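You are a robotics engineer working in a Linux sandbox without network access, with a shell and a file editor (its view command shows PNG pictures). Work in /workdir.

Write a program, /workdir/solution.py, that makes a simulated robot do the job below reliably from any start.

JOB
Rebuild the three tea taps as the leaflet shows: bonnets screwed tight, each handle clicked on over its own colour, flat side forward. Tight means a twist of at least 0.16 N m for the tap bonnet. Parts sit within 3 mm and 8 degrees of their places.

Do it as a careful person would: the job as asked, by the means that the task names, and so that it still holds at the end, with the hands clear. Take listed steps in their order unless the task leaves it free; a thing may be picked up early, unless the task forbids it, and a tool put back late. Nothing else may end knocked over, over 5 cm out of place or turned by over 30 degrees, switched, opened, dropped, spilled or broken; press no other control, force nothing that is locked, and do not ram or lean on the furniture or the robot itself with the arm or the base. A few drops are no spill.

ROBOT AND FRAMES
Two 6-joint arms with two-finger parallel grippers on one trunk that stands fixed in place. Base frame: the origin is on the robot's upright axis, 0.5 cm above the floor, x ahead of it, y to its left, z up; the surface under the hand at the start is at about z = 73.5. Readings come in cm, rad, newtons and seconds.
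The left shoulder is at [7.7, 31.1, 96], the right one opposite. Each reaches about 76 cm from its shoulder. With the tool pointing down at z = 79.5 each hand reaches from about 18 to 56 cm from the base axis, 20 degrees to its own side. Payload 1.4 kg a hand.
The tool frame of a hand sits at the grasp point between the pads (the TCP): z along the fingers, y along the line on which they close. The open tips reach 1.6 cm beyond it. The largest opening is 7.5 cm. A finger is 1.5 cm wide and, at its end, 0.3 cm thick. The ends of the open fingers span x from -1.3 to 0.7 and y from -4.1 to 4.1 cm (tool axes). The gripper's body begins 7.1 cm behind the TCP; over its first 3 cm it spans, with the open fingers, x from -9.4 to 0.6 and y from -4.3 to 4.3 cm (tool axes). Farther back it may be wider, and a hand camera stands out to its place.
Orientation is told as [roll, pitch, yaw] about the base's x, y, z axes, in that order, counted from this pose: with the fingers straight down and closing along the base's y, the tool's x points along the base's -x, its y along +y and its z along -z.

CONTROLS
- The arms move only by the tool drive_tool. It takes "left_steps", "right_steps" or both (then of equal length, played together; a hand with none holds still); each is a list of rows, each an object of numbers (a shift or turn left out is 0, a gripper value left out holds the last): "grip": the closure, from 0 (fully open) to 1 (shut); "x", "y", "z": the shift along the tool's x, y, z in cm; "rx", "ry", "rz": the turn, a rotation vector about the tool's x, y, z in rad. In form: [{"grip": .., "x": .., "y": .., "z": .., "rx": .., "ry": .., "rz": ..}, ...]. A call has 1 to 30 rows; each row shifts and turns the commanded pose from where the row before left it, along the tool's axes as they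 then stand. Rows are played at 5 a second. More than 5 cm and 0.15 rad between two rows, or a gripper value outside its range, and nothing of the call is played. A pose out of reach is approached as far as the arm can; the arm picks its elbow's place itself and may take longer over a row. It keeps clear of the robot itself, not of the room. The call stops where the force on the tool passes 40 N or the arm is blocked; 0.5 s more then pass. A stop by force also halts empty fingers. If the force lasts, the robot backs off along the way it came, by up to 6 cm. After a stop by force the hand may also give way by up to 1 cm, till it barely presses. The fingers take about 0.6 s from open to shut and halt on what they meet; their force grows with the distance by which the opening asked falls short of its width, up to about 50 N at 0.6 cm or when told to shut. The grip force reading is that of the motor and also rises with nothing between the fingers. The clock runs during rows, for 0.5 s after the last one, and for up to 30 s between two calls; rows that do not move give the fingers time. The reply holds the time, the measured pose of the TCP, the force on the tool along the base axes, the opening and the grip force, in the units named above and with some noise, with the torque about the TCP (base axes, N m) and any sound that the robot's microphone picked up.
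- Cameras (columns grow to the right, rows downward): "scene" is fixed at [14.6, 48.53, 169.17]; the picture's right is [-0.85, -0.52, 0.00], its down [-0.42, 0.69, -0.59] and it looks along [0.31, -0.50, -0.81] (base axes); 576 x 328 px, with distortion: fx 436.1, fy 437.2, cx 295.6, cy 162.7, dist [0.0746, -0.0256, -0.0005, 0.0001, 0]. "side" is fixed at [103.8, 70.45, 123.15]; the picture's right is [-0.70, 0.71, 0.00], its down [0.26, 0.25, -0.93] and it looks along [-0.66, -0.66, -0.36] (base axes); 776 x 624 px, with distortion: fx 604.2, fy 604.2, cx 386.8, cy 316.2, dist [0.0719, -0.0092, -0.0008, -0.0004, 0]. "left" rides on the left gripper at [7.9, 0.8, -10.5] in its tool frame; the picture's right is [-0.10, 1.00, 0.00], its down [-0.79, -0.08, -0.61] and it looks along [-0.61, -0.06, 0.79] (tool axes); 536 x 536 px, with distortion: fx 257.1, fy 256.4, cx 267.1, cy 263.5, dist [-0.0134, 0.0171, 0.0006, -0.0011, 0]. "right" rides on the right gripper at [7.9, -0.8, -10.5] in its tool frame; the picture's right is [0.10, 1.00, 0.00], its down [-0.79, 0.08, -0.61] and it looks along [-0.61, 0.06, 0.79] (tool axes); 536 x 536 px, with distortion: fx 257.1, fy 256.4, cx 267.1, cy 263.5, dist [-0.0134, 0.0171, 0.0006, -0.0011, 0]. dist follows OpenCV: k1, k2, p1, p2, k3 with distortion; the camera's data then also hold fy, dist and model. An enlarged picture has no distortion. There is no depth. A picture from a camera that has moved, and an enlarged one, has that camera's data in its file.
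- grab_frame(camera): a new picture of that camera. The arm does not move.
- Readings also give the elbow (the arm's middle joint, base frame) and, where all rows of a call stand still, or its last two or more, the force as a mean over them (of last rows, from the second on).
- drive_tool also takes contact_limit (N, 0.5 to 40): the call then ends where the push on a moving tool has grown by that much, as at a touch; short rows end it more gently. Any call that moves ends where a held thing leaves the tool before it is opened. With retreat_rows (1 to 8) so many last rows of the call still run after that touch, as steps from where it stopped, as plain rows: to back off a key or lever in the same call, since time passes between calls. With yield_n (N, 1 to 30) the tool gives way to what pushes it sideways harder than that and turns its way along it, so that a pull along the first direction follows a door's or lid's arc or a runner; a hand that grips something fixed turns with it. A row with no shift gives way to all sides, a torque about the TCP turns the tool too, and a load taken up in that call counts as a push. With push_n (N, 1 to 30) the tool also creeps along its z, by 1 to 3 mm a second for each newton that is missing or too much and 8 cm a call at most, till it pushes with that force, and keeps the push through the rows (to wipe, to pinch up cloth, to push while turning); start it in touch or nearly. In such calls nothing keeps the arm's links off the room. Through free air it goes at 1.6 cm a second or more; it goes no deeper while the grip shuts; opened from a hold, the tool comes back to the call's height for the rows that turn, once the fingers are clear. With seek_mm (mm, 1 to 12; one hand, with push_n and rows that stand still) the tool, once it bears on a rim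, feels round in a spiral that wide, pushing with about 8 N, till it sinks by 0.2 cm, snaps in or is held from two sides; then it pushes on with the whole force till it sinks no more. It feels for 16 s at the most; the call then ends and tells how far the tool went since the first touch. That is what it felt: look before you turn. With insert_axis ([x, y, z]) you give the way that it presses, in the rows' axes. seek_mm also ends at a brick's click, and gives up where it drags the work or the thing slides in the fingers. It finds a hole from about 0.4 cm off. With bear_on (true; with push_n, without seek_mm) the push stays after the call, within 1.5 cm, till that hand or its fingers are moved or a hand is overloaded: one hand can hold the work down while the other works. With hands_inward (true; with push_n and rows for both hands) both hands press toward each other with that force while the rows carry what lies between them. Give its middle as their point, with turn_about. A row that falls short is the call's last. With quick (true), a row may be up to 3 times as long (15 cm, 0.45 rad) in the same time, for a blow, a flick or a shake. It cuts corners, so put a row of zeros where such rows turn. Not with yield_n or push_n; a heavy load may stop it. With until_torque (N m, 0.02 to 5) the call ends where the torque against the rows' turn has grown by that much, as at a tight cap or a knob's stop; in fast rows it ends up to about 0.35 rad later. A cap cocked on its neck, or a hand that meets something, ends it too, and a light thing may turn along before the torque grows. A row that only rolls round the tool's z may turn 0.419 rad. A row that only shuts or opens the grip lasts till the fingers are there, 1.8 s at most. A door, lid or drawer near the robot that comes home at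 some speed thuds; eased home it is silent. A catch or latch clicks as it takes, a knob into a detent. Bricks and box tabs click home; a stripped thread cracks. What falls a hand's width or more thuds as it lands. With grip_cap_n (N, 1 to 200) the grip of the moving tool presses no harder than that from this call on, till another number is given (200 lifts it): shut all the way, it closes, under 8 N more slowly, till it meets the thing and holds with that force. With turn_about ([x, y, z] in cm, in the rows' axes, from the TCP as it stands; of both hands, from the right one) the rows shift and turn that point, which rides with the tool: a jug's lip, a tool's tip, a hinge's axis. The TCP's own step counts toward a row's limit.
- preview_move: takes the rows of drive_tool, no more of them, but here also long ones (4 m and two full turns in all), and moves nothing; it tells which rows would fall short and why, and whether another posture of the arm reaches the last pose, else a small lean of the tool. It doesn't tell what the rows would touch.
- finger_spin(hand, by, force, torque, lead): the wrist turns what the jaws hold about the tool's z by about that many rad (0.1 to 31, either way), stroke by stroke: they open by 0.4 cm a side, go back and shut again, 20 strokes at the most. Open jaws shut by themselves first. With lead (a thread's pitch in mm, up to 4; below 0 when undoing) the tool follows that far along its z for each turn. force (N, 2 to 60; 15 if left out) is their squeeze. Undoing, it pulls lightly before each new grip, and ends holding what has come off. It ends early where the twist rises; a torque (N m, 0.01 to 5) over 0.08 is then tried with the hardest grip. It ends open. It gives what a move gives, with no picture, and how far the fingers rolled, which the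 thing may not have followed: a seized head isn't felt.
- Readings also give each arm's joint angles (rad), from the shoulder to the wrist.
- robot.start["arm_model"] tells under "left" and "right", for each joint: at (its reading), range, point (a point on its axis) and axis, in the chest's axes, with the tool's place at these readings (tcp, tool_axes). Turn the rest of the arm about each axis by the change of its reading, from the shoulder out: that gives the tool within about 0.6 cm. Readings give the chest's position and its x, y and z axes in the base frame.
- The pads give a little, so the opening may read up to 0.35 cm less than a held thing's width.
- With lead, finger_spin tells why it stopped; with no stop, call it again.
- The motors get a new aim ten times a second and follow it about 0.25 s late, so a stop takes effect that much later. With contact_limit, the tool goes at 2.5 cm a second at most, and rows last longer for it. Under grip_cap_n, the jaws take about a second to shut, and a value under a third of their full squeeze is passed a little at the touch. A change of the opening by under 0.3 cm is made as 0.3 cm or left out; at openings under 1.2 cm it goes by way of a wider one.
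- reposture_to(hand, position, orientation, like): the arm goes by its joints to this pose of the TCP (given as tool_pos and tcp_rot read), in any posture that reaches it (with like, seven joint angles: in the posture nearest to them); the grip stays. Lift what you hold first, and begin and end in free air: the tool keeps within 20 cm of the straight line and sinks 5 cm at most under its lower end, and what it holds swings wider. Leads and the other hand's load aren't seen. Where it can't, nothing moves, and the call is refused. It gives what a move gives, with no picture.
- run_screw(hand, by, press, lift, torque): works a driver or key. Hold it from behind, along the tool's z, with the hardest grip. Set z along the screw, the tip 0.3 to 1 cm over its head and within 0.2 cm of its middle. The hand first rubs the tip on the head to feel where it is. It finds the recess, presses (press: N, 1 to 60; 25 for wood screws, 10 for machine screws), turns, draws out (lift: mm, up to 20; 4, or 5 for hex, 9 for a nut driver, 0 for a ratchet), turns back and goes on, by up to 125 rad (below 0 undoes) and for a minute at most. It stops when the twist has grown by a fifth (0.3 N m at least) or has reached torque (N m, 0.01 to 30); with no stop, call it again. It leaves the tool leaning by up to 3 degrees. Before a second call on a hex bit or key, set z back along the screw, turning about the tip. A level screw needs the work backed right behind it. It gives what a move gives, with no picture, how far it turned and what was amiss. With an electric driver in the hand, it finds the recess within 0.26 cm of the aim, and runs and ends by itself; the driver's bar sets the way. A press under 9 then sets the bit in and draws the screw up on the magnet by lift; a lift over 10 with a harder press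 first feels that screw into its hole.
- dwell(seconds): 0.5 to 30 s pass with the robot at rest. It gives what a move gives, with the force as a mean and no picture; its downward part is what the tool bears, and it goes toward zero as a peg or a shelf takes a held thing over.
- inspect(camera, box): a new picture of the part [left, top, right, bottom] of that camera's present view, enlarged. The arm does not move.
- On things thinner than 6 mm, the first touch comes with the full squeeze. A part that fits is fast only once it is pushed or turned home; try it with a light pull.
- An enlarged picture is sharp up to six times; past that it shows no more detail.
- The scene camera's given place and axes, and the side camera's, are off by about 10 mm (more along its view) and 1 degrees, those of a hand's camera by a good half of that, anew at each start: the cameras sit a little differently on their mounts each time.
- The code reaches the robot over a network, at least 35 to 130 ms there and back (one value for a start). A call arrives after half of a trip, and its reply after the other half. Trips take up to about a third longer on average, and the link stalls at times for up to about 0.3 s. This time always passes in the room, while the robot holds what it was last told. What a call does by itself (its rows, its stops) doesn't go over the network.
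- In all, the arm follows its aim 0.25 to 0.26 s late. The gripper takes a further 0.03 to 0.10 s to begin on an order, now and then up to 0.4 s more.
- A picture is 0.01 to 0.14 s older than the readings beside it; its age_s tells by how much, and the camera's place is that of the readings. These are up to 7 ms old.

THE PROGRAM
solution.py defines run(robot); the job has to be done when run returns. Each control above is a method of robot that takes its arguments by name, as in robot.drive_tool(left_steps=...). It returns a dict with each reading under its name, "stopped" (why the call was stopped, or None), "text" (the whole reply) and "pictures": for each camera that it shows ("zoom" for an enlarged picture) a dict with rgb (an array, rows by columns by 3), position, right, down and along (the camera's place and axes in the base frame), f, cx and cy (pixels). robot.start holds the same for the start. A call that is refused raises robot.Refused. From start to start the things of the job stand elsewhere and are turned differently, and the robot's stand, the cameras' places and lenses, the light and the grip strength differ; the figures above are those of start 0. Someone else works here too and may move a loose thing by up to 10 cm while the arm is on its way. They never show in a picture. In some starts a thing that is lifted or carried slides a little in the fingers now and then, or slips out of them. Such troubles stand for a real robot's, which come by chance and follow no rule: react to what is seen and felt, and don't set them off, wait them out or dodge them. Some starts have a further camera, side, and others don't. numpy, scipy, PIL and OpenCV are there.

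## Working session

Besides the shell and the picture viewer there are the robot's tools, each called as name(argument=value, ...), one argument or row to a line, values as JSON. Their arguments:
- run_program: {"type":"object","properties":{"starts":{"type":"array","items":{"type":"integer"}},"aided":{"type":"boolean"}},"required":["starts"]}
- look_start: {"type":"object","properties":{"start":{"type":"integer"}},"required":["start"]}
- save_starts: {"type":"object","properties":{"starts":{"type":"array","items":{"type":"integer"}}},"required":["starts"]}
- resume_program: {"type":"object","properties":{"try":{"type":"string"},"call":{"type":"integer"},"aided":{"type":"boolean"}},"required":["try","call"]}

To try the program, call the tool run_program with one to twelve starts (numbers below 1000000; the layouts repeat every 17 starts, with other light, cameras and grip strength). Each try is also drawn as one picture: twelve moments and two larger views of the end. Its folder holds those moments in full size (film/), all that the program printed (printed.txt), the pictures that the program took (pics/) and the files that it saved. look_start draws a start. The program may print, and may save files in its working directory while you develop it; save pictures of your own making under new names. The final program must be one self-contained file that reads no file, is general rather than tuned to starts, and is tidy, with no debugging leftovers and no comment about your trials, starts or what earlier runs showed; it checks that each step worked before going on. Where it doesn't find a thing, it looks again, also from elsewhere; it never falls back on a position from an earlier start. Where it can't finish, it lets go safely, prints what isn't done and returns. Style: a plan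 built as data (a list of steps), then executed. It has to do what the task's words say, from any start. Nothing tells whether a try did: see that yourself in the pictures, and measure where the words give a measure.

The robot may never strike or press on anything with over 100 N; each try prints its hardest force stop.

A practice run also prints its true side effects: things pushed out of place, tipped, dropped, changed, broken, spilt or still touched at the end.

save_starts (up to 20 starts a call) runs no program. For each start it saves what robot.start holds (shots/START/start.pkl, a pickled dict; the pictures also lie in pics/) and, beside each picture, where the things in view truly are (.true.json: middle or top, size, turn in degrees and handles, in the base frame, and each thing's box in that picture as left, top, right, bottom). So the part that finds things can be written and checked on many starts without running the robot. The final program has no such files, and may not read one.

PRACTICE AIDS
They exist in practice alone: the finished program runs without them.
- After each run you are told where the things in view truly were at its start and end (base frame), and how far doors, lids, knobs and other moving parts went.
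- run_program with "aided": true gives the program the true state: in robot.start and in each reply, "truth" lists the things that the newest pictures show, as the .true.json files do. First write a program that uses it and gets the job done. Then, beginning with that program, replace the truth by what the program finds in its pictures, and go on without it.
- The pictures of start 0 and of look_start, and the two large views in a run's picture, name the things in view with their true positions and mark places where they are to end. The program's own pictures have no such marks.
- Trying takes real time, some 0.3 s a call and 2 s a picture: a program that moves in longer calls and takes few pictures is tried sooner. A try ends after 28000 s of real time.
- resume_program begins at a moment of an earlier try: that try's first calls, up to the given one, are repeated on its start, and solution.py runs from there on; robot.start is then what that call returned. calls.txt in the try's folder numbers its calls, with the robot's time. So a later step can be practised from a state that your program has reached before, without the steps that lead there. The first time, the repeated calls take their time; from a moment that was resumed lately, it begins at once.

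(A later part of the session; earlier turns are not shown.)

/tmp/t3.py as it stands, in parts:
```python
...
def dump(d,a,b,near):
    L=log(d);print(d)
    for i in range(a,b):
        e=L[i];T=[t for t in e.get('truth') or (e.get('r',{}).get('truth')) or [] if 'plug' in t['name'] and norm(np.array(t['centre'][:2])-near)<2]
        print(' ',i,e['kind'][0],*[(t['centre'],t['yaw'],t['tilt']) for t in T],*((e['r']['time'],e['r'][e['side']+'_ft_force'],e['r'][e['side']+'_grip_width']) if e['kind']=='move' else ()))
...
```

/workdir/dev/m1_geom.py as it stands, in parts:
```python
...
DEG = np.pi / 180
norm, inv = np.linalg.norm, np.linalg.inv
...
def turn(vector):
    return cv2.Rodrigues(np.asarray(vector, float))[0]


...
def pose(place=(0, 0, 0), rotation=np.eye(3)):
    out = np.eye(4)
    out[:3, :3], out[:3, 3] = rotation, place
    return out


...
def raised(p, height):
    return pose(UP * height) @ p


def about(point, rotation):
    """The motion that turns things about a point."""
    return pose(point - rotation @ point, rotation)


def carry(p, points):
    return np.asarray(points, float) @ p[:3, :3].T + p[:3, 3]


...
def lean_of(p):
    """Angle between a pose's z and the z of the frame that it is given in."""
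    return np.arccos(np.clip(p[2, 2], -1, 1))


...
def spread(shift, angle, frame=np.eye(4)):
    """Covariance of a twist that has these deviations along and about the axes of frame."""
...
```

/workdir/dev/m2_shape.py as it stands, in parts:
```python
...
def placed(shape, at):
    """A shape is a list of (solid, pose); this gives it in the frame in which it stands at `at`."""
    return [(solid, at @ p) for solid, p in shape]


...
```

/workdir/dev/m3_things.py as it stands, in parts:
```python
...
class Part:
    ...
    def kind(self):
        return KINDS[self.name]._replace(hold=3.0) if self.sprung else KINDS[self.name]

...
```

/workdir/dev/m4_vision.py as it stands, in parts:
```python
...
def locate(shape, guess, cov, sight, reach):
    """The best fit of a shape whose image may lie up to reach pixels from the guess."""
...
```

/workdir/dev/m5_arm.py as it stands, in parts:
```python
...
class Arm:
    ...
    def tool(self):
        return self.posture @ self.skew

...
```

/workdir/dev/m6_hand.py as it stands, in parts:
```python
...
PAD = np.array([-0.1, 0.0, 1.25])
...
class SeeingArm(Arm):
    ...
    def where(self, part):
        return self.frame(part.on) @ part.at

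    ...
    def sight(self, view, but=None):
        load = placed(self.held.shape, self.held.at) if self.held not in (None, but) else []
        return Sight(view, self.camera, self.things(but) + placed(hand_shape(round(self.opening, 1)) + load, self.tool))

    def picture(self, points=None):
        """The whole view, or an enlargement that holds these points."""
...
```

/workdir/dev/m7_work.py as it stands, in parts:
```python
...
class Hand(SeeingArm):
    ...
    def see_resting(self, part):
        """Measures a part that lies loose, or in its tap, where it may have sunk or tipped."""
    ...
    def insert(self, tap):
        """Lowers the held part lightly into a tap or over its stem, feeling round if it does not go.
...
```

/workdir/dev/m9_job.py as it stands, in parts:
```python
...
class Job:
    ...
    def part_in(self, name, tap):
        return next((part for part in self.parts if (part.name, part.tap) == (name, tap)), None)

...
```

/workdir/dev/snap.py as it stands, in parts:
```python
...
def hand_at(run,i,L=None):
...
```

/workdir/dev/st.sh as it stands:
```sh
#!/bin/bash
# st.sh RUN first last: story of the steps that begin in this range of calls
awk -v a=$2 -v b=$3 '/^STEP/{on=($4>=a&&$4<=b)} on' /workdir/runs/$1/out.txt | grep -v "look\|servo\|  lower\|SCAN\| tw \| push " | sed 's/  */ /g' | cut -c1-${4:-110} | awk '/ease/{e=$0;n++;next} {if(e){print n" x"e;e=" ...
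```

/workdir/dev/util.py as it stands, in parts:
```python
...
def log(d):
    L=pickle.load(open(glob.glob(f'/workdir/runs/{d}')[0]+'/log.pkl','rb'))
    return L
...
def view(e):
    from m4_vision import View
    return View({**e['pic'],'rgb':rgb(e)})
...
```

View /workdir/tmp/a.png

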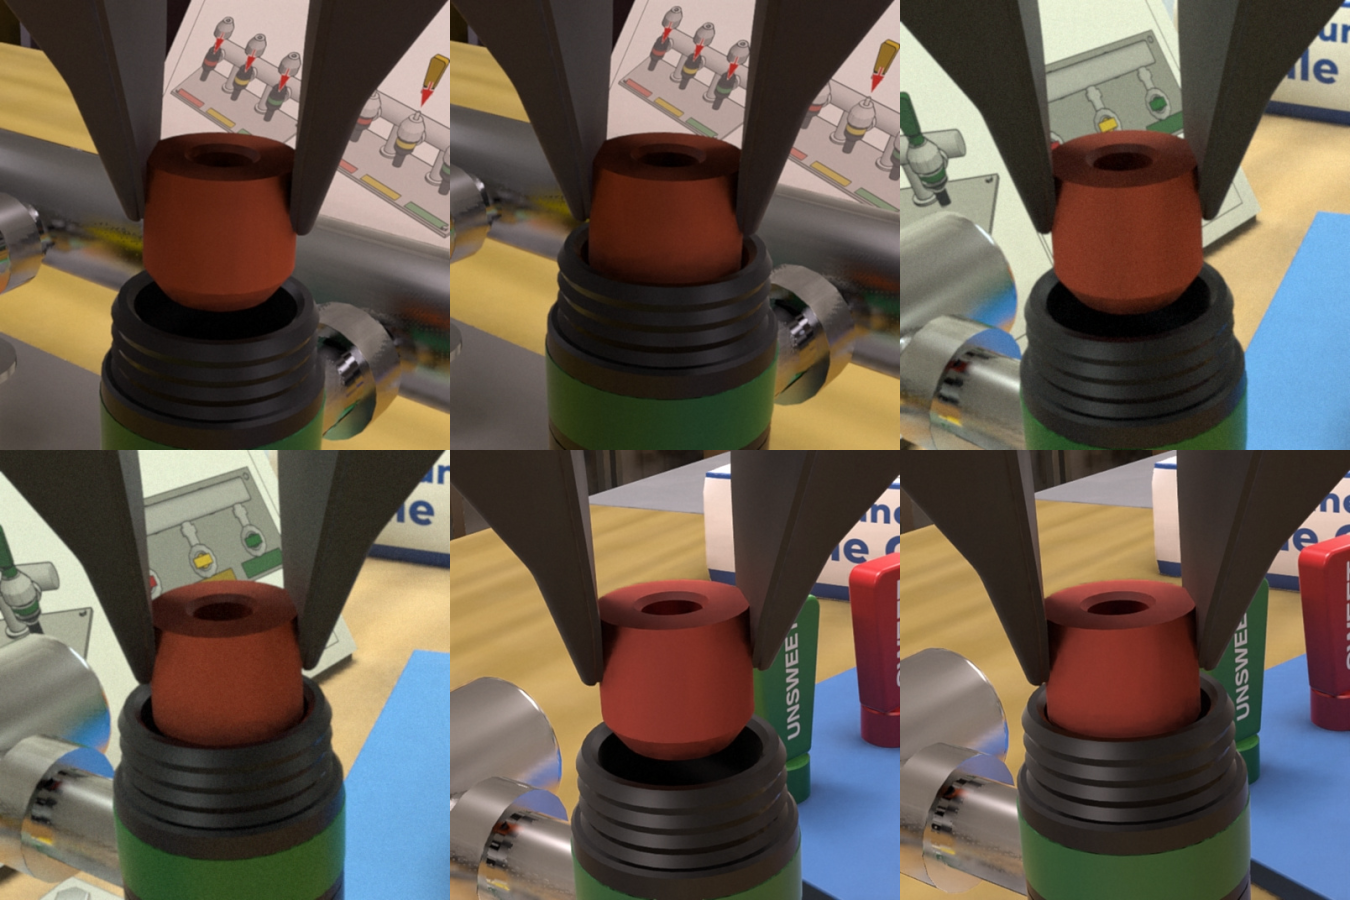

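```bash
cd /workdir && cat > dev/alts.py <<'EOF'
"""alts.py OUT GLOB..: all candidate fits of held parts, with truth"""
import sys;sys.path.insert(0,'/workdir/dev')
from snap import *
import glob
R=[]
for d in sorted(sum([glob.glob('/workdir/runs/'+g) for g in sys.argv[2:]],[])):
    run=d.split('/')[-1];L=util.log(run)
    for i,e in enumerate(L):
        if not(e['kind']=='pic' and e['zoom'] and e['fits'] and isinstance(e['fits'][0][0],int) and e['parts'][e['fits'][0][0]][1]==e['side']): continue
        job,h,e=hand_at(run,i,L);p=h.held;sup=e['fits'][0][2]
        T=[t for t in e['truth'] or [] if p.name in t['name']]
        if not T: continue
        t=min(T,key=lambda t:norm(carry(h.where(p),p.middle)-t['centre']))
        if sup>p.kind.support+0.17 and abs(lean_of(h.where(p))/DEG-t['tilt'])<4 and abs(lean_of(e['fits'][0][1])/DEG-t['tilt'])<4: continue
        s=h.sight(h.picture(),p);reach=0.65*s.view.f/norm((h.where(p)-h.camera)[:3,3])
        doubt=spread(0.05,(0.015,0.06,0.015),inv(p.at)@pose(PAD))+spread((0,0,0.2),0)
        ats=[p.at]+[about(PAD,turn((0,w,0)))@p.at for w in (-0.44,-0.22,0.22,0.44)]+[inv(h.tool)@raised(h.where(p),-0.7),inv(h.tool)@raised(h.where(p),0.7)]
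        sq=0.955 if p.name=='plug' else 1
        fits=[locate(placed(p.shape,inv(at)@np.diag([1,sq,1,1])@at),h.tool@at,doubt,s,reach) for at in ats]
        R.append(dict(run=run,i=i,name=p.name,tilt=t['tilt'],was=lean_of(h.where(p))/DEG,fits=[(f.support,f.count,lean_of(f.pose)/DEG,norm(carry(f.pose,p.middle)-carry(h.where(p),p.middle))) for f in fits]))
    pickle.dump(R,open(f'/workdir/tmp/{sys.argv[1]}.pkl','wb'))
EOF
export OMP_NUM_THREADS=1; (timeout 560 python3 dev/alts.py alts1 '030_*' &) ; timeout 560 python3 dev/alts.py alts2 '027_*' '029_*' '024_*'; sleep 20; pgrep -f alts.py; ls -la tmp/alts*
```

```text
-rw-r--r-- 1 agent agent  93089 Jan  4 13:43 tmp/alts1.pkl
-rw-r--r-- 1 agent agent 154772 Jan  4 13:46 tmp/alts2.pkl
```

```bash
cd /workdir && cat > tmp/p2.py <<'EOF'
import pickle,numpy as np,collections
R=pickle.load(open('/workdir/tmp/alts1.pkl','rb'))+pickle.load(open('/workdir/tmp/alts2.pkl','rb'))
TH=dict(plug=.28,stem=.47,spring=.27,bonnet=.32,handle=.35)
def old(r):
    F=r['fits'][:6];s=[(f[0]-.03*(k>0))*min(f[1]/50,1) for k,f in enumerate(F)]
    k=0 if s[0]>TH[r['name']]+.15 else int(np.argmax(s));return F[k][2] if s[k]>TH[r['name']] else r['was']
def ev(base,pen,gate,n=6):
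    def f(r):
        F=r['fits'][:n];t=TH[r['name']];s=[(f[0]-pen*(k>0)-base*t)*f[1] for k,f in enumerate(F)]
        k=0 if F[0][0]>t+gate and F[0][1]>20 else int(np.argmax(s));return F[k][2] if F[k][0]*min(F[k][1]/50,1)>t else r['was']
    return f
def both(pen,gate,share):
    def f(r):
        F=r['fits'][:6];t=TH[r['name']];need=max(50,share*F[0][1]);s=[(f[0]-pen*(k>0))*min(f[1]/need,1) for k,f in enumerate(F)]
        k=0 if F[0][0]>t+gate else int(np.argmax(s));return F[k][2] if s[k]>t else r['was']
    return f
print(len(R),'moved',sum(abs(r['was']-r['tilt'])>5 for r in R))
def test(n,f,show=0):
    bad=[r for r in R if abs(f(r)-r['tilt'])>5]
    print(n,'false',dict(collections.Counter(r['name'] for r in bad if abs(r['was']-r['tilt'])<=5)),'missed',dict(collections.Counter(r['name'] for r in bad if abs(r['was']-r['tilt'])>5)))
    for r in bad*show: print('  ',r['run'],r['i'],r['name'],'true',r['tilt'],'was',int(r['was']),'got',int(f(r)),' '.join('%.2f/%d/%d'%x[:3] for x in r['fits']))
test('old',old)
for b in (0.5,0.7,0.9):
  for p in (.03,.08):
    for g in (.08,.15): test(('ev',b,p,g),ev(b,p,g))
for p in (.03,.08):
  for g in (.08,.15): test(('both',p,g),both(p,g,.8))
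test('x',both(.05,.15,.8),1)
EOF
python3 tmp/p2.py
```

```text
585 moved 76
old false {'stem': 9, 'plug': 1, 'spring': 1} missed {'handle': 2, 'spring': 26, 'plug': 22, 'stem': 1}
('ev', 0.5, 0.03, 0.08) false {'spring': 1} missed {'handle': 2, 'spring': 28, 'plug': 22, 'stem': 1}
('ev', 0.5, 0.03, 0.15) false {'spring': 3} missed {'handle': 2, 'spring': 26, 'plug': 22, 'stem': 1}
('ev', 0.5, 0.08, 0.08) false {'spring': 1} missed {'handle': 2, 'spring': 30, 'plug': 22, 'stem': 1}
('ev', 0.5, 0.08, 0.15) false {'spring': 2} missed {'handle': 2, 'spring': 28, 'plug': 22, 'stem': 1}
('ev', 0.7, 0.03, 0.08) false {'spring': 1} missed {'handle': 2, 'spring': 28, 'plug': 22, 'stem': 1}
('ev', 0.7, 0.03, 0.15) false {'spring': 2} missed {'handle': 2, 'spring': 26, 'plug': 22, 'stem': 1}
('ev', 0.7, 0.08, 0.08) false {'spring': 1} missed {'handle': 2, 'spring': 30, 'plug': 22, 'stem': 1}
('ev', 0.7, 0.08, 0.15) false {'spring': 1} missed {'handle': 2, 'spring': 29, 'plug': 22, 'stem': 1}
('ev', 0.9, 0.03, 0.08) false {'spring': 1} missed {'handle': 2, 'spring': 28, 'plug': 22, 'stem': 1}
('ev', 0.9, 0.03, 0.15) false {'spring': 2} missed {'handle': 2, 'spring': 26, 'plug': 22, 'stem': 1}
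('ev', 0.9, 0.08, 0.08) false {'spring': 1} missed {'handle': 2, 'spring': 30, 'plug': 22, 'stem': 1}
('ev', 0.9, 0.08, 0.15) false {'spring': 1} missed {'handle': 2, 'spring': 29, 'plug': 22, 'stem': 1}
('both', 0.03, 0.08) false {'spring': 1} missed {'handle': 2, 'spring': 28, 'plug': 22, 'stem': 1}
('both', 0.03, 0.15) false {'spring': 1} missed {'handle': 2, 'spring': 26, 'plug': 22, 'stem': 1}
('both', 0.08, 0.08) false {'spring': 1} missed {'handle': 2, 'spring': 30, 'plug': 22, 'stem': 1}
('both', 0.08, 0.15) false {'spring': 1} missed {'handle': 2, 'spring': 29, 'plug': 22, 'stem': 1}
x false {'spring': 1} missed {'handle': 2, 'spring': 28, 'plug': 22, 'stem': 1}
   030_start310 1166 handle true 9 was 1 got 3 0.68/124/3 0.46/106/20 0.52/114/14 0.44/158/8 0.50/135/19 0.69/113/1 0.55/142/1
   024_start120 814 spring true 174 was 5 got 5 0.57/301/5 0.30/287/24 0.56/303/5 0.56/304/5 0.28/324/21 0.56/304/5 0.39/302/5
   024_start120 822 spring true 179 was 0 got 0 0.58/304/0 0.36/289/18 0.38/289/11 0.44/306/9 0.28/328/24 0.58/302/0 0.40/304/0
   024_start120 838 spring true 167 was 0 got 11 0.45/247/11 0.17/150/19 0.22/172/7 0.43/225/13 0.44/216/19 0.39/222/12 0.44/251/10
   024_start120 846 spring true 179 was 0 got 0 0.50/322/0 0.25/307/25 0.43/321/6 0.45/317/8 0.34/336/18 0.44/326/0 0.50/322/0
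   024_start120 853 spring true 179 was 0 got 1 0.51/325/1 0.31/315/21 0.38/314/10 0.46/315/7 0.28/337/24 0.51/327/1 0.46/323/2
   024_start120 867 spring true 175 was 0 got 3 0.48/321/3 0.24/302/24 0.29/306/11 0.50/325/6 0.35/335/16 0.46/320/3 0.41/314/0
   024_start120 886 spring true 179 was 0 got 1 0.54/223/1 0.26/160/18 0.50/125/4 0.54/196/0 0.38/155/18 0.52/124/2 0.43/283/0
   024_start122 1486 handle true 6 was 0 got 0 0.53/253/0 0.32/262/28 0.53/252/0 0.53/251/3 0.49/254/9 0.53/253/0 0.53/251/2
   024_start129 162 plug true 1 was 177 got 177 0.37/147/177 0.37/126/155 0.36/127/156 0.29/144/162 0.15/271/149 0.36/146/177 0.34/130/171
   024_start129 187 plug true 173 was 1 got 0 0.45/143/0 0.18/229/24 0.38/187/3 0.48/148/8 0.21/160/24 0.45/143/0 0.11/116/1
   024_start129 191 plug true 163 was 0 got 0 0.55/149/0 0.39/175/15 0.42/149/3 0.54/149/0 0.33/143/11 0.55/149/0 0.54/148/0
   024_start129 214 plug true 0 was 179 got 177 0.40/159/177 0.27/139/157 0.29/141/163 0.25/164/169 0.23/230/154 0.40/159/177 0.35/145/179
   024_start129 245 plug true 166 was 1 got 16 0.32/130/1 0.27/220/23 0.31/169/11 0.59/136/16 0.59/136/17 0.32/130/1 0.33/133/10
   024_start129 253 plug true 149 was 0 got 0 0.54/101/0 0.34/169/28 0.38/101/15 0.37/119/7 0.34/138/17 0.54/102/0 0.53/101/0
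   024_start129 289 plug true 167 was 0 got 0 0.27/183/3 0.10/239/21 0.17/236/7 0.22/170/11 0.15/154/22 0.10/246/2 0.27/183/3
   024_start129 292 plug true 167 was 0 got 0 0.14/206/3 0.12/237/24 0.16/237/11 0.27/177/18 0.27/177/18 0.14/208/3 0.36/174/0
   024_start129 331 plug true 176 was 1 got 2 0.31/237/2 0.21/230/13 0.29/248/8 0.30/237/2 0.23/235/17 0.30/238/3 0.30/239/2
   024_start129 334 plug true 177 was 0 got 2 0.32/238/2 0.24/229/10 0.32/241/3 0.32/237/2 0.24/235/16 0.32/237/2 0.32/242/2
   024_start129 368 plug true 178 was 0 got 2 0.29/231/2 0.28/217/13 0.28/230/6 0.25/230/14 0.24/231/17 0.29/232/2 0.28/230/6
   024_start129 371 plug true 178 was 0 got 0 0.28/232/2 0.28/235/14 0.27/232/6 0.26/230/14 0.20/232/19 0.27/232/2 0.27/231/6
   024_start129 1126 stem true 20 was 3 got 3 0.28/227/0 0.33/186/18 0.34/186/18 0.34/204/11 0.35/201/22 0.31/216/0 0.31/141/7
   024_start129 1610 plug true 179 was 1 got 1 0.24/230/5 0.23/213/21 0.25/231/5 0.26/234/15 0.27/234/16 0.24/229/5 0.26/231/2
   024_start129 1613 plug true 179 was 0 got 0 0.26/230/6 0.26/221/18 0.25/231/7 0.27/232/14 0.28/233/15 0.25/229/6 0.26/231/6
   024_start130 589 spring true 180 was 0 got 0 0.57/323/0 0.26/300/27 0.45/293/9 0.49/336/3 0.25/317/25 0.47/331/0 0.57/323/0
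   024_start130 596 spring true 179 was 0 got 0 0.57/325/0 0.33/293/21 0.45/293/9 0.42/328/6 0.26/316/20 0.49/320/0 0.51/327/0
   024_start130 621 spring true 179 was 0 got 0 0.49/214/0 0.29/194/21 0.51/209/0 0.40/260/2 0.21/188/30 0.47/193/0 0.40/258/0
   024_start130 646 spring true 90 was 88 got 100 0.33/311/87 0.31/306/70 0.35/330/87 0.50/348/100 0.46/354/104 0.49/331/99 0.39/341/97
   024_start131 135 plug true 0 was 179 got 179 0.44/155/179 0.31/139/155 0.30/138/161 0.25/145/175 0.22/223/156 0.44/155/179 0.03/116/179
   024_start131 162 plug true 176 was 0 got 1 0.66/133/1 0.19/231/21 0.54/179/5 0.66/133/0 0.21/145/21 0.43/148/3 0.66/135/1
   024_start131 165 plug true 177 was 0 got 0 0.68/135/0 0.21/231/20 0.58/178/4 0.68/133/0 0.33/151/14 0.47/145/2 0.68/135/0
   027_start200 462 spring true 6 was 0 got 0 0.45/289/0 0.30/270/26 0.37/277/9 0.39/295/10 0.33/317/25 0.41/289/1 0.43/292/0
   027_start200 475 spring true 7 was 0 got 0 0.47/262/0 0.28/155/20 0.36/189/13 0.40/260/9 0.31/288/22 0.38/266/1 0.40/259/0
   027_start200 489 spring true 7 was 0 got 0 0.48/264/0 0.28/152/20 0.35/199/13 0.48/262/0 0.33/253/22 0.45/173/2 0.38/260/0
   027_start200 497 spring true 25 was 1 got 18 0.39/311/2 0.50/285/18 0.50/286/18 0.35/318/9 0.29/334/23 0.37/310/1 0.37/300/1
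   027_start200 502 spring true 7 was 0 got 0 0.45/288/0 0.34/270/22 0.35/278/13 0.39/293/10 0.36/315/26 0.40/290/2 0.41/289/0
   027_start200 515 spring true 7 was 0 got 0 0.46/262/0 0.28/161/20 0.32/205/13 0.35/275/9 0.30/280/23 0.36/265/1 0.40/264/1
   027_start200 527 spring true 14 was 0 got 1 0.41/292/1 0.35/275/26 0.41/282/14 0.37/303/8 0.30/329/24 0.35/297/2 0.41/294/1
   027_start200 534 spring true 16 was 0 got 0 0.41/300/0 0.36/283/23 0.46/290/8 0.34/316/8 0.28/326/24 0.38/297/2 0.37/302/0
   027_start200 549 spring true 7 was 0 got 0 0.47/266/0 0.29/150/23 0.36/181/13 0.38/268/10 0.32/263/22 0.38/268/0 0.42/269/1
   027_start205 552 spring true 14 was 0 got 1 0.38/208/1 0.31/141/25 0.35/152/12 0.31/180/10 0.23/211/24 0.37/165/2 0.29/255/0
   027_start205 560 spring true 38 was 0 got 27 0.29/316/2 0.41/278/27 0.34/290/11 0.29/319/15 0.28/318/25 0.22/334/2 0.29/306/4
   027_start205 563 spring true 10 was 0 got 3 0.44/289/3 0.33/270/25 0.42/277/6 0.35/285/14 0.28/308/24 0.44/286/3 0.39/288/2
   027_start205 573 spring true 7 was 0 got 1 0.45/186/1 0.29/123/22 0.37/143/11 0.33/146/9 0.28/199/19 0.43/176/1 0.35/240/0
   027_start205 585 spring true 10 was 0 got 2 0.46/190/2 0.31/102/23 0.40/116/6 0.31/219/10 0.23/214/23 0.35/147/3 0.45/201/2
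   027_start206 91 plug true 36 was 0 got 1 0.38/160/1 0.31/261/29 0.37/162/1 0.34/154/4 0.26/154/25 0.37/160/1 0.38/160/1
   027_start206 100 plug true 35 was 0 got 4 0.77/63/4 0.49/170/31 0.77/63/4 0.76/63/4 0.33/85/14 0.18/61/1 0.77/63/4
   027_start206 108 plug true 42 was 0 got 6 0.37/158/6 0.24/246/31 0.35/158/6 0.30/138/1 0.24/156/22 0.36/143/1 0.38/157/6
   027_start206 120 plug true 36 was 0 got 3 0.76/64/3 0.23/143/21 0.76/63/3 0.76/64/3 0.34/75/16 0.18/64/1 0.15/124/0
   029_start206 109 plug true 27 was 0 got 4 0.52/83/4 0.56/176/27 0.42/129/15 0.53/86/6 0.48/88/7 0.29/84/4 0.27/122/2
   029_start206 809 spring true 10 was 0 got 3 0.35/312/3 0.36/294/19 0.39/300/14 0.29/320/10 0.25/314/25 0.38/298/9 0.37/308/2
   029_start207 743 spring true 9 was 0 got 1 0.37/172/1 0.28/169/22 0.32/129/15 0.40/227/10 0.33/247/22 0.30/163/2 0.36/183/1
   029_start208 846 spring true 8 was 0 got 0 0.44/237/0 0.30/225/26 0.33/235/10 0.36/244/10 0.37/249/18 0.38/250/0 0.44/238/0
   029_start208 852 spring true 10 was 0 got 1 0.49/229/1 0.30/214/21 0.34/228/7 0.38/237/11 0.30/264/24 0.48/230/1 0.48/230/1
```

```bash
cd /workdir && cat > dev/alts2.py <<'EOF'
"""alts2.py OUT GLOB..: all candidate fits of parts in taps, with truth"""
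import sys;sys.path.insert(0,'/workdir/dev')
from snap import *
import glob
R=[]
for d in sorted(sum([glob.glob('/workdir/runs/'+g) for g in sys.argv[2:]],[])):
    run=d.split('/')[-1];L=util.log(run)
    Z=[t['centre'][2]-2.2 for e in L[:30] if e['kind']=='pic' for t in e['truth'] or [] if 'plug' in t['name']]
    if not Z: continue
    table=min(Z)
    for i,e in enumerate(L):
        if not(e['kind']=='pic' and e['zoom'] and e['fits'] and isinstance(e['fits'][0][0],int) and e['fits'][0][2]<1 and 'scan' not in e): continue
        n,on,at,_=e['parts'][e['fits'][0][0]]
        if on!='stand' or at[2,3]<6: continue
        try: job,h,e=hand_at(run,i,L)
        except Exception as x: print(run,x);break
        p=job.parts[e['fits'][0][0]];sup=e['fits'][0][2]
        if not p.tap: continue
        p.sprung=p.name=='stem' and bool(job.part_in('spring',p.tap))
        T=[t for t in e['truth'] or [] if p.name in t['name']]
        if not T: continue
        t=min(T,key=lambda t:norm(carry(h.where(p),p.middle)-t['centre']))
        if sup>p.kind.support+0.17 and t['tilt']<4 and lean_of(e['fits'][0][1])<4*DEG and norm((e['fits'][0][1]-h.where(p))[:3,3])<.3: continue
        def examine(part,doubt,others=()):
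            s=h.sight(h.picture(),p);reach=0.65*s.view.f/norm((h.where(p)-h.camera)[:3,3]);F=h.places['stand']
            return [locate(p.shape,F@at,doubt+spread(.5*lean_of(at),.3*lean_of(at)),s,reach) for at in (p.at,*others)]
        h.examine=examine;fits=h.see_resting(p)
        R.append(dict(run=run,i=i,name=p.name,tilt=t['tilt'],z=t['centre'][2]-table,there=norm((carry(h.where(p),p.middle)-t['centre'])*(1,1,.5))<3,fits=[(f.support,f.count,lean_of(f.pose)/DEG,carry(inv(h.places['stand'])@f.pose,p.middle)[2]) for f in fits]))
    pickle.dump(R,open(f'/workdir/tmp/{sys.argv[1]}.pkl','wb'))
EOF
export OMP_NUM_THREADS=1; (timeout 570 python3 dev/alts2.py alts3 '030_*' '024_*' &) ; timeout 570 python3 dev/alts2.py alts4 '027_*' '023_*' '029_*'; pgrep -f alts2.py; ls -la tmp/alts*
```

```text
-rw-r--r-- 1 agent agent  93089 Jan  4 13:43 tmp/alts1.pkl
-rw-r--r-- 1 agent agent 154772 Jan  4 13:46 tmp/alts2.pkl
-rw-r--r-- 1 agent agent  49999 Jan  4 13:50 tmp/alts3.pkl
-rw-r--r-- 1 agent agent  60305 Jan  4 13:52 tmp/alts4.pkl
```

```bash
cd /workdir && cat > tmp/p3.py <<'EOF'
import pickle,numpy as np,collections
R=pickle.load(open('/workdir/tmp/alts3.pkl','rb'))+pickle.load(open('/workdir/tmp/alts4.pkl','rb'))
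R=[r for r in R if r['tilt']<150 or not r['there']]
TH=dict(plug=.28,stem=.47,spring=.27,bonnet=.32,handle=.35)
def old(r):
    F=r['fits'];s=[(f[0]-.03*(k>0))*min(f[1]/50,1) for k,f in enumerate(F)]
    k=0 if s[0]>TH[r['name']]+.15 else int(np.argmax(s));return F[k] if s[k]>TH[r['name']] else None
def ev(base,pen,gate,pw=1):
    def f(r):
        F=r['fits'];t=TH[r['name']];s=[(f[0]-pen*(k>0)-base*t)*f[1]**pw for k,f in enumerate(F)]
        k=0 if F[0][0]*min(F[0][1]/30,1)>t+gate else int(np.argmax(s));return F[k] if (F[k][0]-pen*(k>0))*min(F[k][1]/30,1)>t else None
    return f
print(len(R),collections.Counter((r['name'],r['there'] and r['tilt']>7) for r in R))
def ok(r,f): return (f is None)==(not r['there']) and (f is None or abs(f[2]-r['tilt'])<7 and abs(f[3]-r['z'])<.45)
def test(n,f,show=0):
    bad=[r for r in R if not ok(r,f(r))]
    print(n,dict(collections.Counter(r['name'] for r in bad)))
    for r in bad*show: print('  ',r['run'][1:3],r['run'][9:],r['i'],r['name'],'true',r['there'],r['tilt'],'%.1f'%r['z'],'got',f(r) and '%.2f/%d/%d/%.1f'%f(r),'best',[ '%.2f/%d/%d/%.1f'%x for x in sorted([x for x in r['fits'] if ok(r,x)])[-1:]])
test('old',old,1)
for b in (0.5,0.7,0.9,1):
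    for pw in (1,.5): test(('ev',b,pw),ev(b,.03,.15,pw))
test('x',ev(.9,.03,.15),1)
EOF
python3 tmp/p3.py
```

```text
39 Counter({('bonnet', np.False_): 26, ('stem', np.False_): 4, ('handle', np.False_): 4, ('plug', np.False_): 3, ('spring', False): 2})
old {'stem': 2, 'bonnet': 1}
   24 120 892 stem true True 0 10.6 got 0.72/72/9/10.7 best ['0.68/74/6/10.6']
   24 120 932 stem true False 0 10.6 got 0.57/66/40/10.2 best []
   24 120 1259 bonnet true False 0 2.3 got 0.42/243/43/10.0 best []
('ev', 0.5, 1) {'plug': 1, 'stem': 2, 'bonnet': 1}
('ev', 0.5, 0.5) {'stem': 2, 'bonnet': 1}
('ev', 0.7, 1) {'plug': 1, 'stem': 2, 'bonnet': 1}
('ev', 0.7, 0.5) {'stem': 2, 'bonnet': 1}
('ev', 0.9, 1) {'stem': 2, 'bonnet': 1}
('ev', 0.9, 0.5) {'stem': 1, 'bonnet': 1}
('ev', 1, 1) {'stem': 2, 'bonnet': 1}
('ev', 1, 0.5) {'stem': 1, 'bonnet': 1}
x {'stem': 2, 'bonnet': 1}
   24 120 892 stem true True 0 10.6 got 0.72/72/9/10.7 best ['0.68/74/6/10.6']
   24 120 932 stem true False 0 10.6 got 0.57/66/40/10.2 best []
   24 120 1259 bonnet true False 0 2.3 got 0.42/243/43/10.0 best []
```

```bash
cd /workdir && python3 - <<'EOF'
import pickle,collections
R=pickle.load(open('/workdir/tmp/alts3.pkl','rb'))+pickle.load(open('/workdir/tmp/alts4.pkl','rb'))
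print(len(R),collections.Counter(r['run'] for r in R))
print([(r['run'][1:3]+r['run'][8:],r['i'],r['name'],r['tilt'],bool(r['there'])) for r in R if r['tilt']>7])
EOF
grep -h "examine" runs/030_start310/out.txt | sed -n 1,16p | sed 's/  */ /g' | cut -c1-150
```

```text
40 Counter({'024_start120': 18, '023_start117': 15, '023_start118': 7})
[('24t120', 893, 'spring', 180, True), ('24t120', 1333, 'bonnet', 180, False), ('24t120', 1342, 'bonnet', 180, False), ('24t120', 2293, 'handle', 94, False)]
 examine 19 plug drain board 0.64 281 moved [-0.01 -0.03 0.01] [-0.07 -0.11 -0. ] alt 0 TRUE [46.5, 26.5, 75.6] tilt 0 yaw -79.0 d [ 0.2 -0.3 0.9]
 examine 29 plug left 0.49 249 moved [-0.05 0.07 -0. ] [ 0.03 -0.17 0.22] alt 0 TRUE [51.6, -5.0, 86.5] tilt 1 yaw -109.0 d [-0.3 -1.3 1.1]
 examine 34 plug left 0.42 254 moved [-0.05 0.07 0.03] [0.17 0. 0.11] alt 0 TRUE [52.0, -5.0, 84.3] tilt 0 yaw -109.0 d [-0.3 -1.2 1.2]
 examine 44 plug left 0.52 83 moved [-0.24 0.29 0.11] [28.07 25.05 -1. ] alt 4 TRUE [52.0, -5.0, 83.7] tilt 0 yaw -109.0 d [-0.6 -0.9 1. ]
 examine 62 plug left 0.49 236 moved [ 0.22 -0.24 0.11] [-23.1 -20.83 0.94] alt 1 TRUE [52.2, -5.1, 84.7] tilt 31 yaw -113.0 d [-1. -0.8 2.1]
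 examine 74 plug left 0.43 176 moved [-0.07 0.02 -0.2 ] [0.9 1.44 0.08] alt 0 TRUE [51.4, -4.7, 84.2] tilt 1 yaw -112.0 d [-0.4 -1.2 1.3]
 examine 80 plug stand 0.64 111 moved [ 0.51 -0.15 -0.9 ] [24.04 41.92 12.59] alt 51 TRUE [52.1, -5.0, 83.2] tilt 20 yaw -87.0 d [-0.5 -1. 1.6]
 examine 93 plug stand 0.49 121 moved [-0.16 -0.19 0.2 ] [-18.9 26.77 13.56] alt 50 TRUE [52.1, -5.0, 83.2] tilt 20 yaw -87.0 d [-0.1 -0.2 0.1]
 examine 135 plug stand 0.65 110 moved [ 0.03 -0.04 -0.14] [ -0.69 -15.17 5.36] alt 0 TRUE [52.1, -5.0, 83.2] tilt 18 yaw -88.0 d [ 0. -0.3 -0.1]
 examine 152 plug stand 0.71 57 moved [-0.1 0.04 1.93] [-3.2 72.69 16.45] alt 52 TRUE [52.1, -4.9, 83.2] tilt 18 yaw -88.0 d [-0. -0.5 0.1]
 examine 157 plug stand 0.63 110 moved [-0.13 -0.1 0.02] [ 0.27 -14.94 9.37] alt 0 TRUE [52.1, -4.9, 83.2] tilt 18 yaw -88.0 d [ 0. -0.3 -0.2]
 examine 190 plug stand 0.54 125 moved [ 0.03 0.13 -0.01] [ 5.41 8.92 -13.23] alt 0 TRUE [52.1, -4.9, 83.2] tilt 18 yaw -88.0 d [-0.4 -1.1 1.2]
 examine 239 plug stand 0.57 173 moved [ 0.12 -0.04 -0.74] [ -3.54 -78.77 -13.81] alt 14 TRUE [52.0, -4.9, 82.6] tilt 11 yaw -93.0 d [ 0.3 -0.4 -0.3]
 examine 289 plug drain board 0.55 285 moved [-0.01 -0.02 0. ] [ 0.08 0.11 -0. ] alt 0 TRUE [45.5, 31.9, 75.6] tilt 0 yaw -79.0 d [0.3 0.1 0.6]
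 examine 298 plug left 0.50 232 moved [ 0.08 -0.07 -0.03] [ 0.02 -0.02 -0.11] alt 0 TRUE [52.7, 4.2, 86.5] tilt 1 yaw -114.0 d [ 0.1 -1.2 0.6]
 examine 303 plug left 0.52 237 moved [-0.05 0.04 0.03] [ 0.06 0.18 -0.07] alt 0 TRUE [50.9, 4.6, 84.6] tilt 0 yaw -113.0 d [-0. -1.2 0.7]
```

```bash
cd /workdir && python3 - <<'EOF'
s=open('dev/alts2.py').read()
a=s.index("        if sup>p.kind");b=s.index("        def examine")
s=s[:a]+"""        if t['tilt']>150 or p.name=='spring' or p.name=='bonnet' and t['tilt']<4 and lean_of(e['fits'][0][1])<4*DEG: continue
        if sup>p.kind.support+0.15 and t['tilt']<4 and lean_of(e['fits'][0][1])<4*DEG: continue
"""+s[b:]
open('dev/alts2.py','w').write(s)
EOF
export OMP_NUM_THREADS=1; nohup python3 dev/alts2.py alts5 '030_*' '027_*' '029_*' >tmp/a5.log 2>&1 & 
export OMP_NUM_THREADS=1; nohup python3 dev/alts2.py alts6 '020_*' '021_*' '022_*' '023_start119' '023_start12*' '024_start12[2-9]' '024_start13*' >tmp/a6.log 2>&1 &
sleep 5; bash dev/st.sh 030_start310 74 290 170 | cut -c1-170
```

```text
STEP 1 call 81 fit plug green attempt 1
 EASIEST right 2 63 -10 1.06
 examine 93 plug stand 0.49 121 moved [-0.16 -0.19 0.2 ] [-18.9 26.77 13.56] alt 50 TRUE [52.1, -5.0, 83.2] tilt 20 yaw -87.0 d [-0.1 -0.2 0.1]
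 closed 119 0.00 [-3.34 -2.05 -0.55]
TROUBLE 120 the fingers missed the plug
STEP 1 call 121 fit plug green attempt 2
 EASIEST left 2 -177 -180 inf
 EASIEST right 2 98 0 3.31
 examine 135 plug stand 0.65 110 moved [ 0.03 -0.04 -0.14] [ -0.69 -15.17 5.36] alt 0 TRUE [52.1, -5.0, 83.2] tilt 18 yaw -88.0 d [ 0. -0.3 -0.1]
 closed 142 2.58 [-0.05 0.09 0.13]
TROUBLE 143 the plug slipped out of the fingers
STEP 1 call 144 fit plug green attempt 3
 SEARCH plug [-1.18 -9.55 12.65]
 examine 152 plug stand 0.71 57 moved [-0.1 0.04 1.93] [-3.2 72.69 16.45] alt 52 TRUE [52.1, -4.9, 83.2] tilt 18 yaw -88.0 d [-0. -0.5 0.1]
 EASIEST left 2 -177 -180 inf
 EASIEST right 2 98 -10 3.32
 examine 157 plug stand 0.63 110 moved [-0.13 -0.1 0.02] [ 0.27 -14.94 9.37] alt 0 TRUE [52.1, -4.9, 83.2] tilt 18 yaw -88.0 d [ 0. -0.3 -0.2]
 closed 170 2.94 [0.04 0.02 0.12]
TROUBLE 171 the fingers missed the plug
STEP 1 call 172 fit plug green attempt 4
 EASIEST left 2 73 -30 1.67
 examine 190 plug stand 0.54 125 moved [ 0.03 0.13 -0.01] [ 5.41 8.92 -13.23] alt 0 TRUE [52.1, -4.9, 83.2] tilt 18 yaw -88.0 d [-0.4 -1.1 1.2]
 !! 195 315.80 stopped in row 7 (left hand): the force on the tool passed its limit at 40 N (the readings are from after the stop); the commanded pose is now the measured
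 closed 216 0.00 [-5.29 3.2 -4.36]
TROUBLE 217 the fingers missed the plug
STEP 1 call 218 fit plug green attempt 5
 EASIEST left 2 -177 -180 inf
 EASIEST right 2 93 -20 3.20
 REGAIN 225 [-0.18 -0.24 -0.05 0.65 -0.28 0.34]
 examine 239 plug stand 0.57 173 moved [ 0.12 -0.04 -0.74] [ -3.54 -78.77 -13.81] alt 14 TRUE [52.0, -4.9, 82.6] tilt 11 yaw -93.0 d [ 0.3 -0.4 -0.3]
 closed 265 0.00 [0.92 1. 1.41]
TROUBLE 266 the fingers missed the plug
STEP 2 call 281 fit plug yellow attempt 0
 EASIEST left 1 23 -10 0.21
 examine 289 plug drain board 0.55 285 moved [-0.01 -0.02 0. ] [ 0.08 0.11 -0. ] alt 0 TRUE [45.5, 31.9, 75.6] tilt 0 yaw -79.0 d [0.3 0.1 0.6]
 closed 294 2.12 [ 0.06 -0.03 -0.05]
 examine 298 plug left 0.50 232 moved [ 0.08 -0.07 -0.03] [ 0.02 -0.02 -0.11] alt 0 TRUE [52.7, 4.2, 86.5] tilt 1 yaw -114.0 d [ 0.1 -1.2 0.6]
 examine 303 plug left 0.52 237 moved [-0.05 0.04 0.03] [ 0.06 0.18 -0.07] alt 0 TRUE [50.9, 4.6, 84.6] tilt 0 yaw -113.0 d [-0. -1.2 0.7]
 LOWERED -0.03 0 9.11
 examine 309 plug left 0.42 153 moved [ 0.06 -0.05 -0.04] [-0.16 -0.32 -0.05] alt 0 TRUE [51.0, 4.5, 83.7] tilt 1 yaw -113.0 d [-0. -1.2 0.6]
 examine 315 plug stand 0.54 223 moved [-0.08 0.08 0.07] [-0.16 0.12 -0. ] alt 0 TRUE [51.0, 4.5, 83.7] tilt 1 yaw -113.0 d [-0.1 -1.1 0.8]
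 NOW [0.04 0.02 9.23] 0 -30
```

```bash
cd /workdir && sleep 560; cat tmp/a5.log tmp/a6.log; pgrep -f alts2.py; ls -la tmp/alts[56]*
```

```text
10528
-rw-r--r-- 1 agent agent 155525 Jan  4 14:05 tmp/alts5.pkl
-rw-r--r-- 1 agent agent 164113 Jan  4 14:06 tmp/alts6.pkl
```

```bash
cd /workdir && sed -i "s#^R=pickle.load.*#R=sum([pickle.load(open(f'/workdir/tmp/alts{k}.pkl','rb')) for k in (3,4,5,6)],[])#" tmp/p3.py && python3 tmp/p3.py | cut -c1-200
```

```text
144 Counter({('plug', np.False_): 64, ('bonnet', np.False_): 29, ('stem', np.False_): 24, ('handle', np.False_): 14, ('plug', True): 11, ('spring', False): 2})
old {'stem': 6, 'bonnet': 3, 'plug': 25}
   24 120 892 stem true True 0 10.6 got 0.72/72/9/10.7 best ['0.68/74/6/10.6']
   24 120 932 stem true False 0 10.6 got 0.57/66/40/10.2 best []
   24 120 1259 bonnet true False 0 2.3 got 0.42/243/43/10.0 best []
   29 206 1030 stem true False 0 10.7 got 0.54/85/51/10.0 best []
   29 211 999 stem true False 0 10.7 got 0.68/74/53/10.1 best []
   30 304 420 stem true False 0 10.6 got 0.65/117/37/10.0 best []
   30 304 766 bonnet true False 0 2.3 got 0.37/275/42/10.9 best []
   30 310 80 plug true True 20 9.8 got 0.67/111/49/9.9 best ['0.62/203/19/9.8']
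   30 310 93 plug true True 20 9.8 got 0.52/121/72/10.1 best ['0.46/187/19/9.8']
   30 310 135 plug true True 18 9.8 got 0.64/110/57/10.0 best ['0.52/193/18/9.8']
   30 310 152 plug true True 18 9.8 got 0.73/57/72/9.9 best ['0.62/109/17/9.7']
   30 310 157 plug true True 18 9.8 got 0.63/110/58/9.9 best ['0.49/193/17/9.8']
   30 310 190 plug true True 18 9.8 got 0.54/124/65/9.9 best ['0.46/210/17/9.8']
   30 310 629 bonnet true False 0 2.3 got 0.37/252/44/10.7 best []
   20 109 51 plug true True 0 10.2 got 0.56/134/52/10.1 best ['0.54/238/0/10.2']
   22 112 198 plug true True 0 8.0 got None best ['0.20/57/1/8.1']
   22 112 227 plug true True 0 8.0 got 0.32/80/1/8.7 best ['0.20/56/1/8.0']
   22 112 259 plug true True 0 8.0 got None best ['0.20/55/0/8.1']
   22 112 284 plug true True 0 8.0 got None best ['0.20/56/0/8.1']
   22 112 313 plug true True 0 8.0 got 0.34/75/0/8.7 best ['0.20/55/0/8.1']
   22 112 343 plug true True 0 8.0 got 0.40/76/1/8.7 best ['0.65/29/3/8.0']
   22 112 371 stem true False 0 2.8 got 0.51/62/30/10.5 best []
   22 112 429 plug true True 0 8.0 got None best ['0.22/54/1/8.0']
   22 112 459 plug true True 0 8.0 got None best ['0.20/54/0/8.0']
   22 112 487 plug true True 0 8.0 got None best ['0.21/55/1/8.1']
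   22 112 512 plug true True 0 8.0 got None best ['0.19/57/0/8.1']
   22 113 255 plug true True 0 8.0 got None best ['0.53/27/0/8.0']
   22 113 284 plug true True 0 8.0 got 0.32/89/0/8.7 best ['0.16/64/0/8.1']
   22 113 308 plug true True 0 8.0 got None best ['0.18/61/1/8.1']
   22 113 334 plug true True 0 8.0 got None best ['0.17/61/0/8.1']
   22 113 359 plug true True 0 8.0 got 0.29/95/0/8.7 best ['0.62/24/2/8.0']
   22 114 199 plug true True 0 8.0 got 0.35/71/0/8.7 best ['0.19/57/0/8.0']
   22 115 321 plug true True 0 8.0 got None best ['0.19/55/0/8.0']
   22 115 352 plug true True 0 8.0 got 0.32/172/35/11.0 best ['0.18/51/0/8.0']
('ev', 0.5, 1) {'plug': 28, 'stem': 6, 'bonnet': 3}
('ev', 0.5, 0.5) {'stem': 6, 'bonnet': 3, 'plug': 19}
('ev', 0.7, 1) {'plug': 24, 'stem': 6, 'bonnet': 3}
('ev', 0.7, 0.5) {'stem': 6, 'bonnet': 3, 'plug': 20}
('ev', 0.9, 1) {'stem': 6, 'bonnet': 3, 'plug': 21}
('ev', 0.9, 0.5) {'stem': 5, 'bonnet': 3, 'plug': 20}
('ev', 1, 1) {'stem': 6, 'bonnet': 3, 'plug': 21}
('ev', 1, 0.5) {'stem': 5, 'bonnet': 3, 'plug': 20}
x {'stem': 6, 'bonnet': 3, 'plug': 21}
   24 120 892 stem true True 0 10.6 got 0.72/72/9/10.7 best ['0.68/74/6/10.6']
   24 120 932 stem true False 0 10.6 got 0.57/66/40/10.2 best []
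   24 120 1259 bonnet true False 0 2.3 got 0.42/243/43/10.0 best []
   29 206 1030 stem true False 0 10.7 got 0.54/85/51/10.0 best []
   29 211 999 stem true False 0 10.7 got 0.68/74/53/10.1 best []
   30 304 420 stem true False 0 10.6 got 0.65/117/37/10.0 best []
   30 304 766 bonnet true False 0 2.3 got 0.37/275/42/10.9 best []
   30 310 135 plug true True 18 9.8 got 0.64/110/57/10.0 best ['0.52/193/18/9.8']
   30 310 157 plug true True 18 9.8 got 0.63/110/58/9.9 best ['0.49/193/17/9.8']
   30 310 190 plug true True 18 9.8 got 0.54/124/65/9.9 best ['0.46/210/17/9.8']
   30 310 629 bonnet true False 0 2.3 got 0.37/252/44/10.7 best []
   20 109 638 plug true True 0 8.0 got 0.43/206/39/10.2 best ['0.73/57/5/8.0']
   22 112 166 plug true True 0 8.0 got 0.51/151/28/9.6 best ['0.64/44/4/8.0']
   22 112 198 plug true True 0 8.0 got None best ['0.20/57/1/8.1']
   22 112 227 plug true True 0 8.0 got 0.32/80/1/8.7 best ['0.20/56/1/8.0']
   22 112 259 plug true True 0 8.0 got None best ['0.20/55/0/8.1']
   22 112 284 plug true True 0 8.0 got None best ['0.20/56/0/8.1']
   22 112 313 plug true True 0 8.0 got 0.34/75/0/8.7 best ['0.20/55/0/8.1']
   22 112 371 stem true False 0 2.8 got 0.51/62/30/10.5 best []
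   22 112 429 plug true True 0 8.0 got None best ['0.22/54/1/8.0']
   22 112 459 plug true True 0 8.0 got None best ['0.20/54/0/8.0']
   22 112 487 plug true True 0 8.0 got None best ['0.21/55/1/8.1']
   22 112 512 plug true True 0 8.0 got None best ['0.19/57/0/8.1']
   22 113 284 plug true True 0 8.0 got 0.32/89/0/8.7 best ['0.16/64/0/8.1']
   22 113 308 plug true True 0 8.0 got None best ['0.18/61/1/8.1']
   22 113 334 plug true True 0 8.0 got None best ['0.17/61/0/8.1']
   22 114 162 plug true True 0 8.0 got 0.42/231/27/10.9 best ['0.73/47/6/8.0']
   22 114 199 plug true True 0 8.0 got 0.35/71/0/8.7 best ['0.19/57/0/8.0']
   22 115 321 plug true True 0 8.0 got None best ['0.19/55/0/8.0']
   22 115 352 plug true True 0 8.0 got 0.32/172/35/11.0 best ['0.18/51/0/8.0']
```

```bash
cd /workdir && cat >> tmp/p3.py <<'EOF'
print('=======')
def new(base,tp,n):
    def f(r):
        F=r['fits'];t=TH[r['name']];m=[(f[0]-.03*(k>0)-tp*np.radians(f[2]))*min(f[1]/n,1) for k,f in enumerate(F)];s=[(x-base*t)*f[1]**.5 for x,f in zip(m,F)]
        k=0 if m[0]>t+.15 else int(np.argmax(s));return F[k] if m[k]>t else None
    return f
for b in (.7,.8,.9,1):
  for tp in (.1,.15,.2): test((b,tp),new(b,tp,30))
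test('x',new(.8,.2,30),1)
EOF
python3 tmp/p3.py | sed -n '/=====/,$p' | grep -v "true True 0 8.0 got None" | cut -c1-200
cat >> tmp/p2.py <<'EOF'
print('=======')
R=[r for r in R if r['tilt']<140 and r['was']<140]
def new(base,pen,n):
    def f(r):
        F=r['fits'][:6];t=TH[r['name']];m=[(f[0]-pen*(k>0))*min(f[1]/n,1) for k,f in enumerate(F)];s=[(x-base*t)*f[1]**.5 for x,f in zip(m,F)]
        k=0 if m[0]>t+.15 else int(np.argmax(s));return F[k][2] if m[k]>t else r['was']
    return f
test('old',old)
for b in (.7,.8,.9,1): test(b,new(b,.03,30))
EOF
python3 tmp/p2.py | sed -n '/=====/,$p' | cut -c1-200
```

```text
=======
(0.7, 0.1) {'stem': 3, 'plug': 18, 'handle': 1}
(0.7, 0.15) {'stem': 3, 'plug': 17, 'handle': 1}
(0.7, 0.2) {'stem': 2, 'plug': 16, 'handle': 1}
(0.8, 0.1) {'stem': 3, 'plug': 18, 'handle': 1}
(0.8, 0.15) {'stem': 3, 'plug': 17, 'handle': 1}
(0.8, 0.2) {'stem': 2, 'plug': 16, 'handle': 1}
(0.9, 0.1) {'stem': 3, 'plug': 18, 'handle': 1}
(0.9, 0.15) {'stem': 3, 'plug': 17, 'handle': 1}
(0.9, 0.2) {'stem': 2, 'plug': 16, 'handle': 1}
(1, 0.1) {'stem': 3, 'plug': 18, 'handle': 1}
(1, 0.15) {'stem': 3, 'plug': 17, 'handle': 1}
(1, 0.2) {'stem': 2, 'plug': 16, 'handle': 1}
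x {'stem': 2, 'plug': 16, 'handle': 1}
   24 120 892 stem true True 0 10.6 got 0.72/72/9/10.7 best ['0.68/74/6/10.6']
   30 304 420 stem true False 0 10.6 got 0.65/117/37/10.0 best []
   30 310 135 plug true True 18 9.8 got 0.64/110/57/10.0 best ['0.52/193/18/9.8']
   22 112 227 plug true True 0 8.0 got 0.32/80/1/8.7 best ['0.20/56/1/8.0']
   22 112 313 plug true True 0 8.0 got 0.34/75/0/8.7 best ['0.20/55/0/8.1']
   22 113 284 plug true True 0 8.0 got 0.32/89/0/8.7 best ['0.16/64/0/8.1']
   22 114 199 plug true True 0 8.0 got 0.35/71/0/8.7 best ['0.19/57/0/8.0']
   23 122 1497 handle true True 0 15.0 got None best ['0.33/315/1/15.1']
=======
old false {'stem': 9, 'plug': 1, 'spring': 1} missed {'handle': 2, 'stem': 1, 'spring': 16, 'plug': 5}
0.7 false {'plug': 1, 'spring': 2, 'stem': 2} missed {'handle': 2, 'stem': 1, 'spring': 16, 'plug': 5}
0.8 false {'plug': 1, 'spring': 2, 'stem': 2} missed {'handle': 2, 'stem': 1, 'spring': 16, 'plug': 5}
0.9 false {'plug': 1, 'spring': 1, 'stem': 2} missed {'handle': 2, 'stem': 1, 'spring': 16, 'plug': 5}
1 false {'plug': 1, 'spring': 1, 'stem': 2} missed {'handle': 2, 'stem': 1, 'spring': 16, 'plug': 5}
```

```bash
cd /workdir && cat >> tmp/p2.py <<'EOF'
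print('#####')
R=[r for r in R if abs(r['was']-r['tilt'])<=5]
test('n',new(.8,.03,30),1)
test('n',new(.8,.03,20),1)
EOF
python3 tmp/p2.py | sed -n '/#####/,$p' | cut -c1-200
```

```text
#####
n false {'plug': 1, 'spring': 2, 'stem': 2} missed {}
   030_start310 74 plug true 1 was 0 got 27 0.41/165/1 0.19/159/20 0.30/157/7 0.36/114/10 0.55/76/27 0.41/165/1 0.19/174/1
   024_start120 502 spring true 1 was 0 got 10 0.41/114/2 0.25/147/22 0.35/128/9 0.41/163/10 0.27/215/23 0.39/104/3 0.41/142/2
   024_start130 646 spring true 90 was 88 got 100 0.33/311/87 0.31/306/70 0.35/330/87 0.50/348/100 0.46/354/104 0.49/331/99 0.39/341/97
   027_start200 316 stem true 0 was 0 got 10 0.59/31/0 0.40/36/23 0.56/34/9 0.63/32/10 0.50/49/24 0.52/31/0 0.55/56/3
   029_start200 292 stem true 0 was 0 got 10 0.59/33/0 0.44/37/24 0.55/41/7 0.65/32/10 0.49/37/22 0.60/33/1 0.52/73/2
n false {'plug': 1, 'spring': 2, 'stem': 2} missed {}
   030_start310 74 plug true 1 was 0 got 27 0.41/165/1 0.19/159/20 0.30/157/7 0.36/114/10 0.55/76/27 0.41/165/1 0.19/174/1
   024_start120 502 spring true 1 was 0 got 10 0.41/114/2 0.25/147/22 0.35/128/9 0.41/163/10 0.27/215/23 0.39/104/3 0.41/142/2
   024_start130 646 spring true 90 was 88 got 100 0.33/311/87 0.31/306/70 0.35/330/87 0.50/348/100 0.46/354/104 0.49/331/99 0.39/341/97
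   027_start200 316 stem true 0 was 0 got 10 0.59/31/0 0.40/36/23 0.56/34/9 0.63/32/10 0.50/49/24 0.52/31/0 0.55/56/3
   029_start200 292 stem true 0 was 0 got 10 0.59/33/0 0.44/37/24 0.55/41/7 0.65/32/10 0.49/37/22 0.60/33/1 0.52/73/2
```

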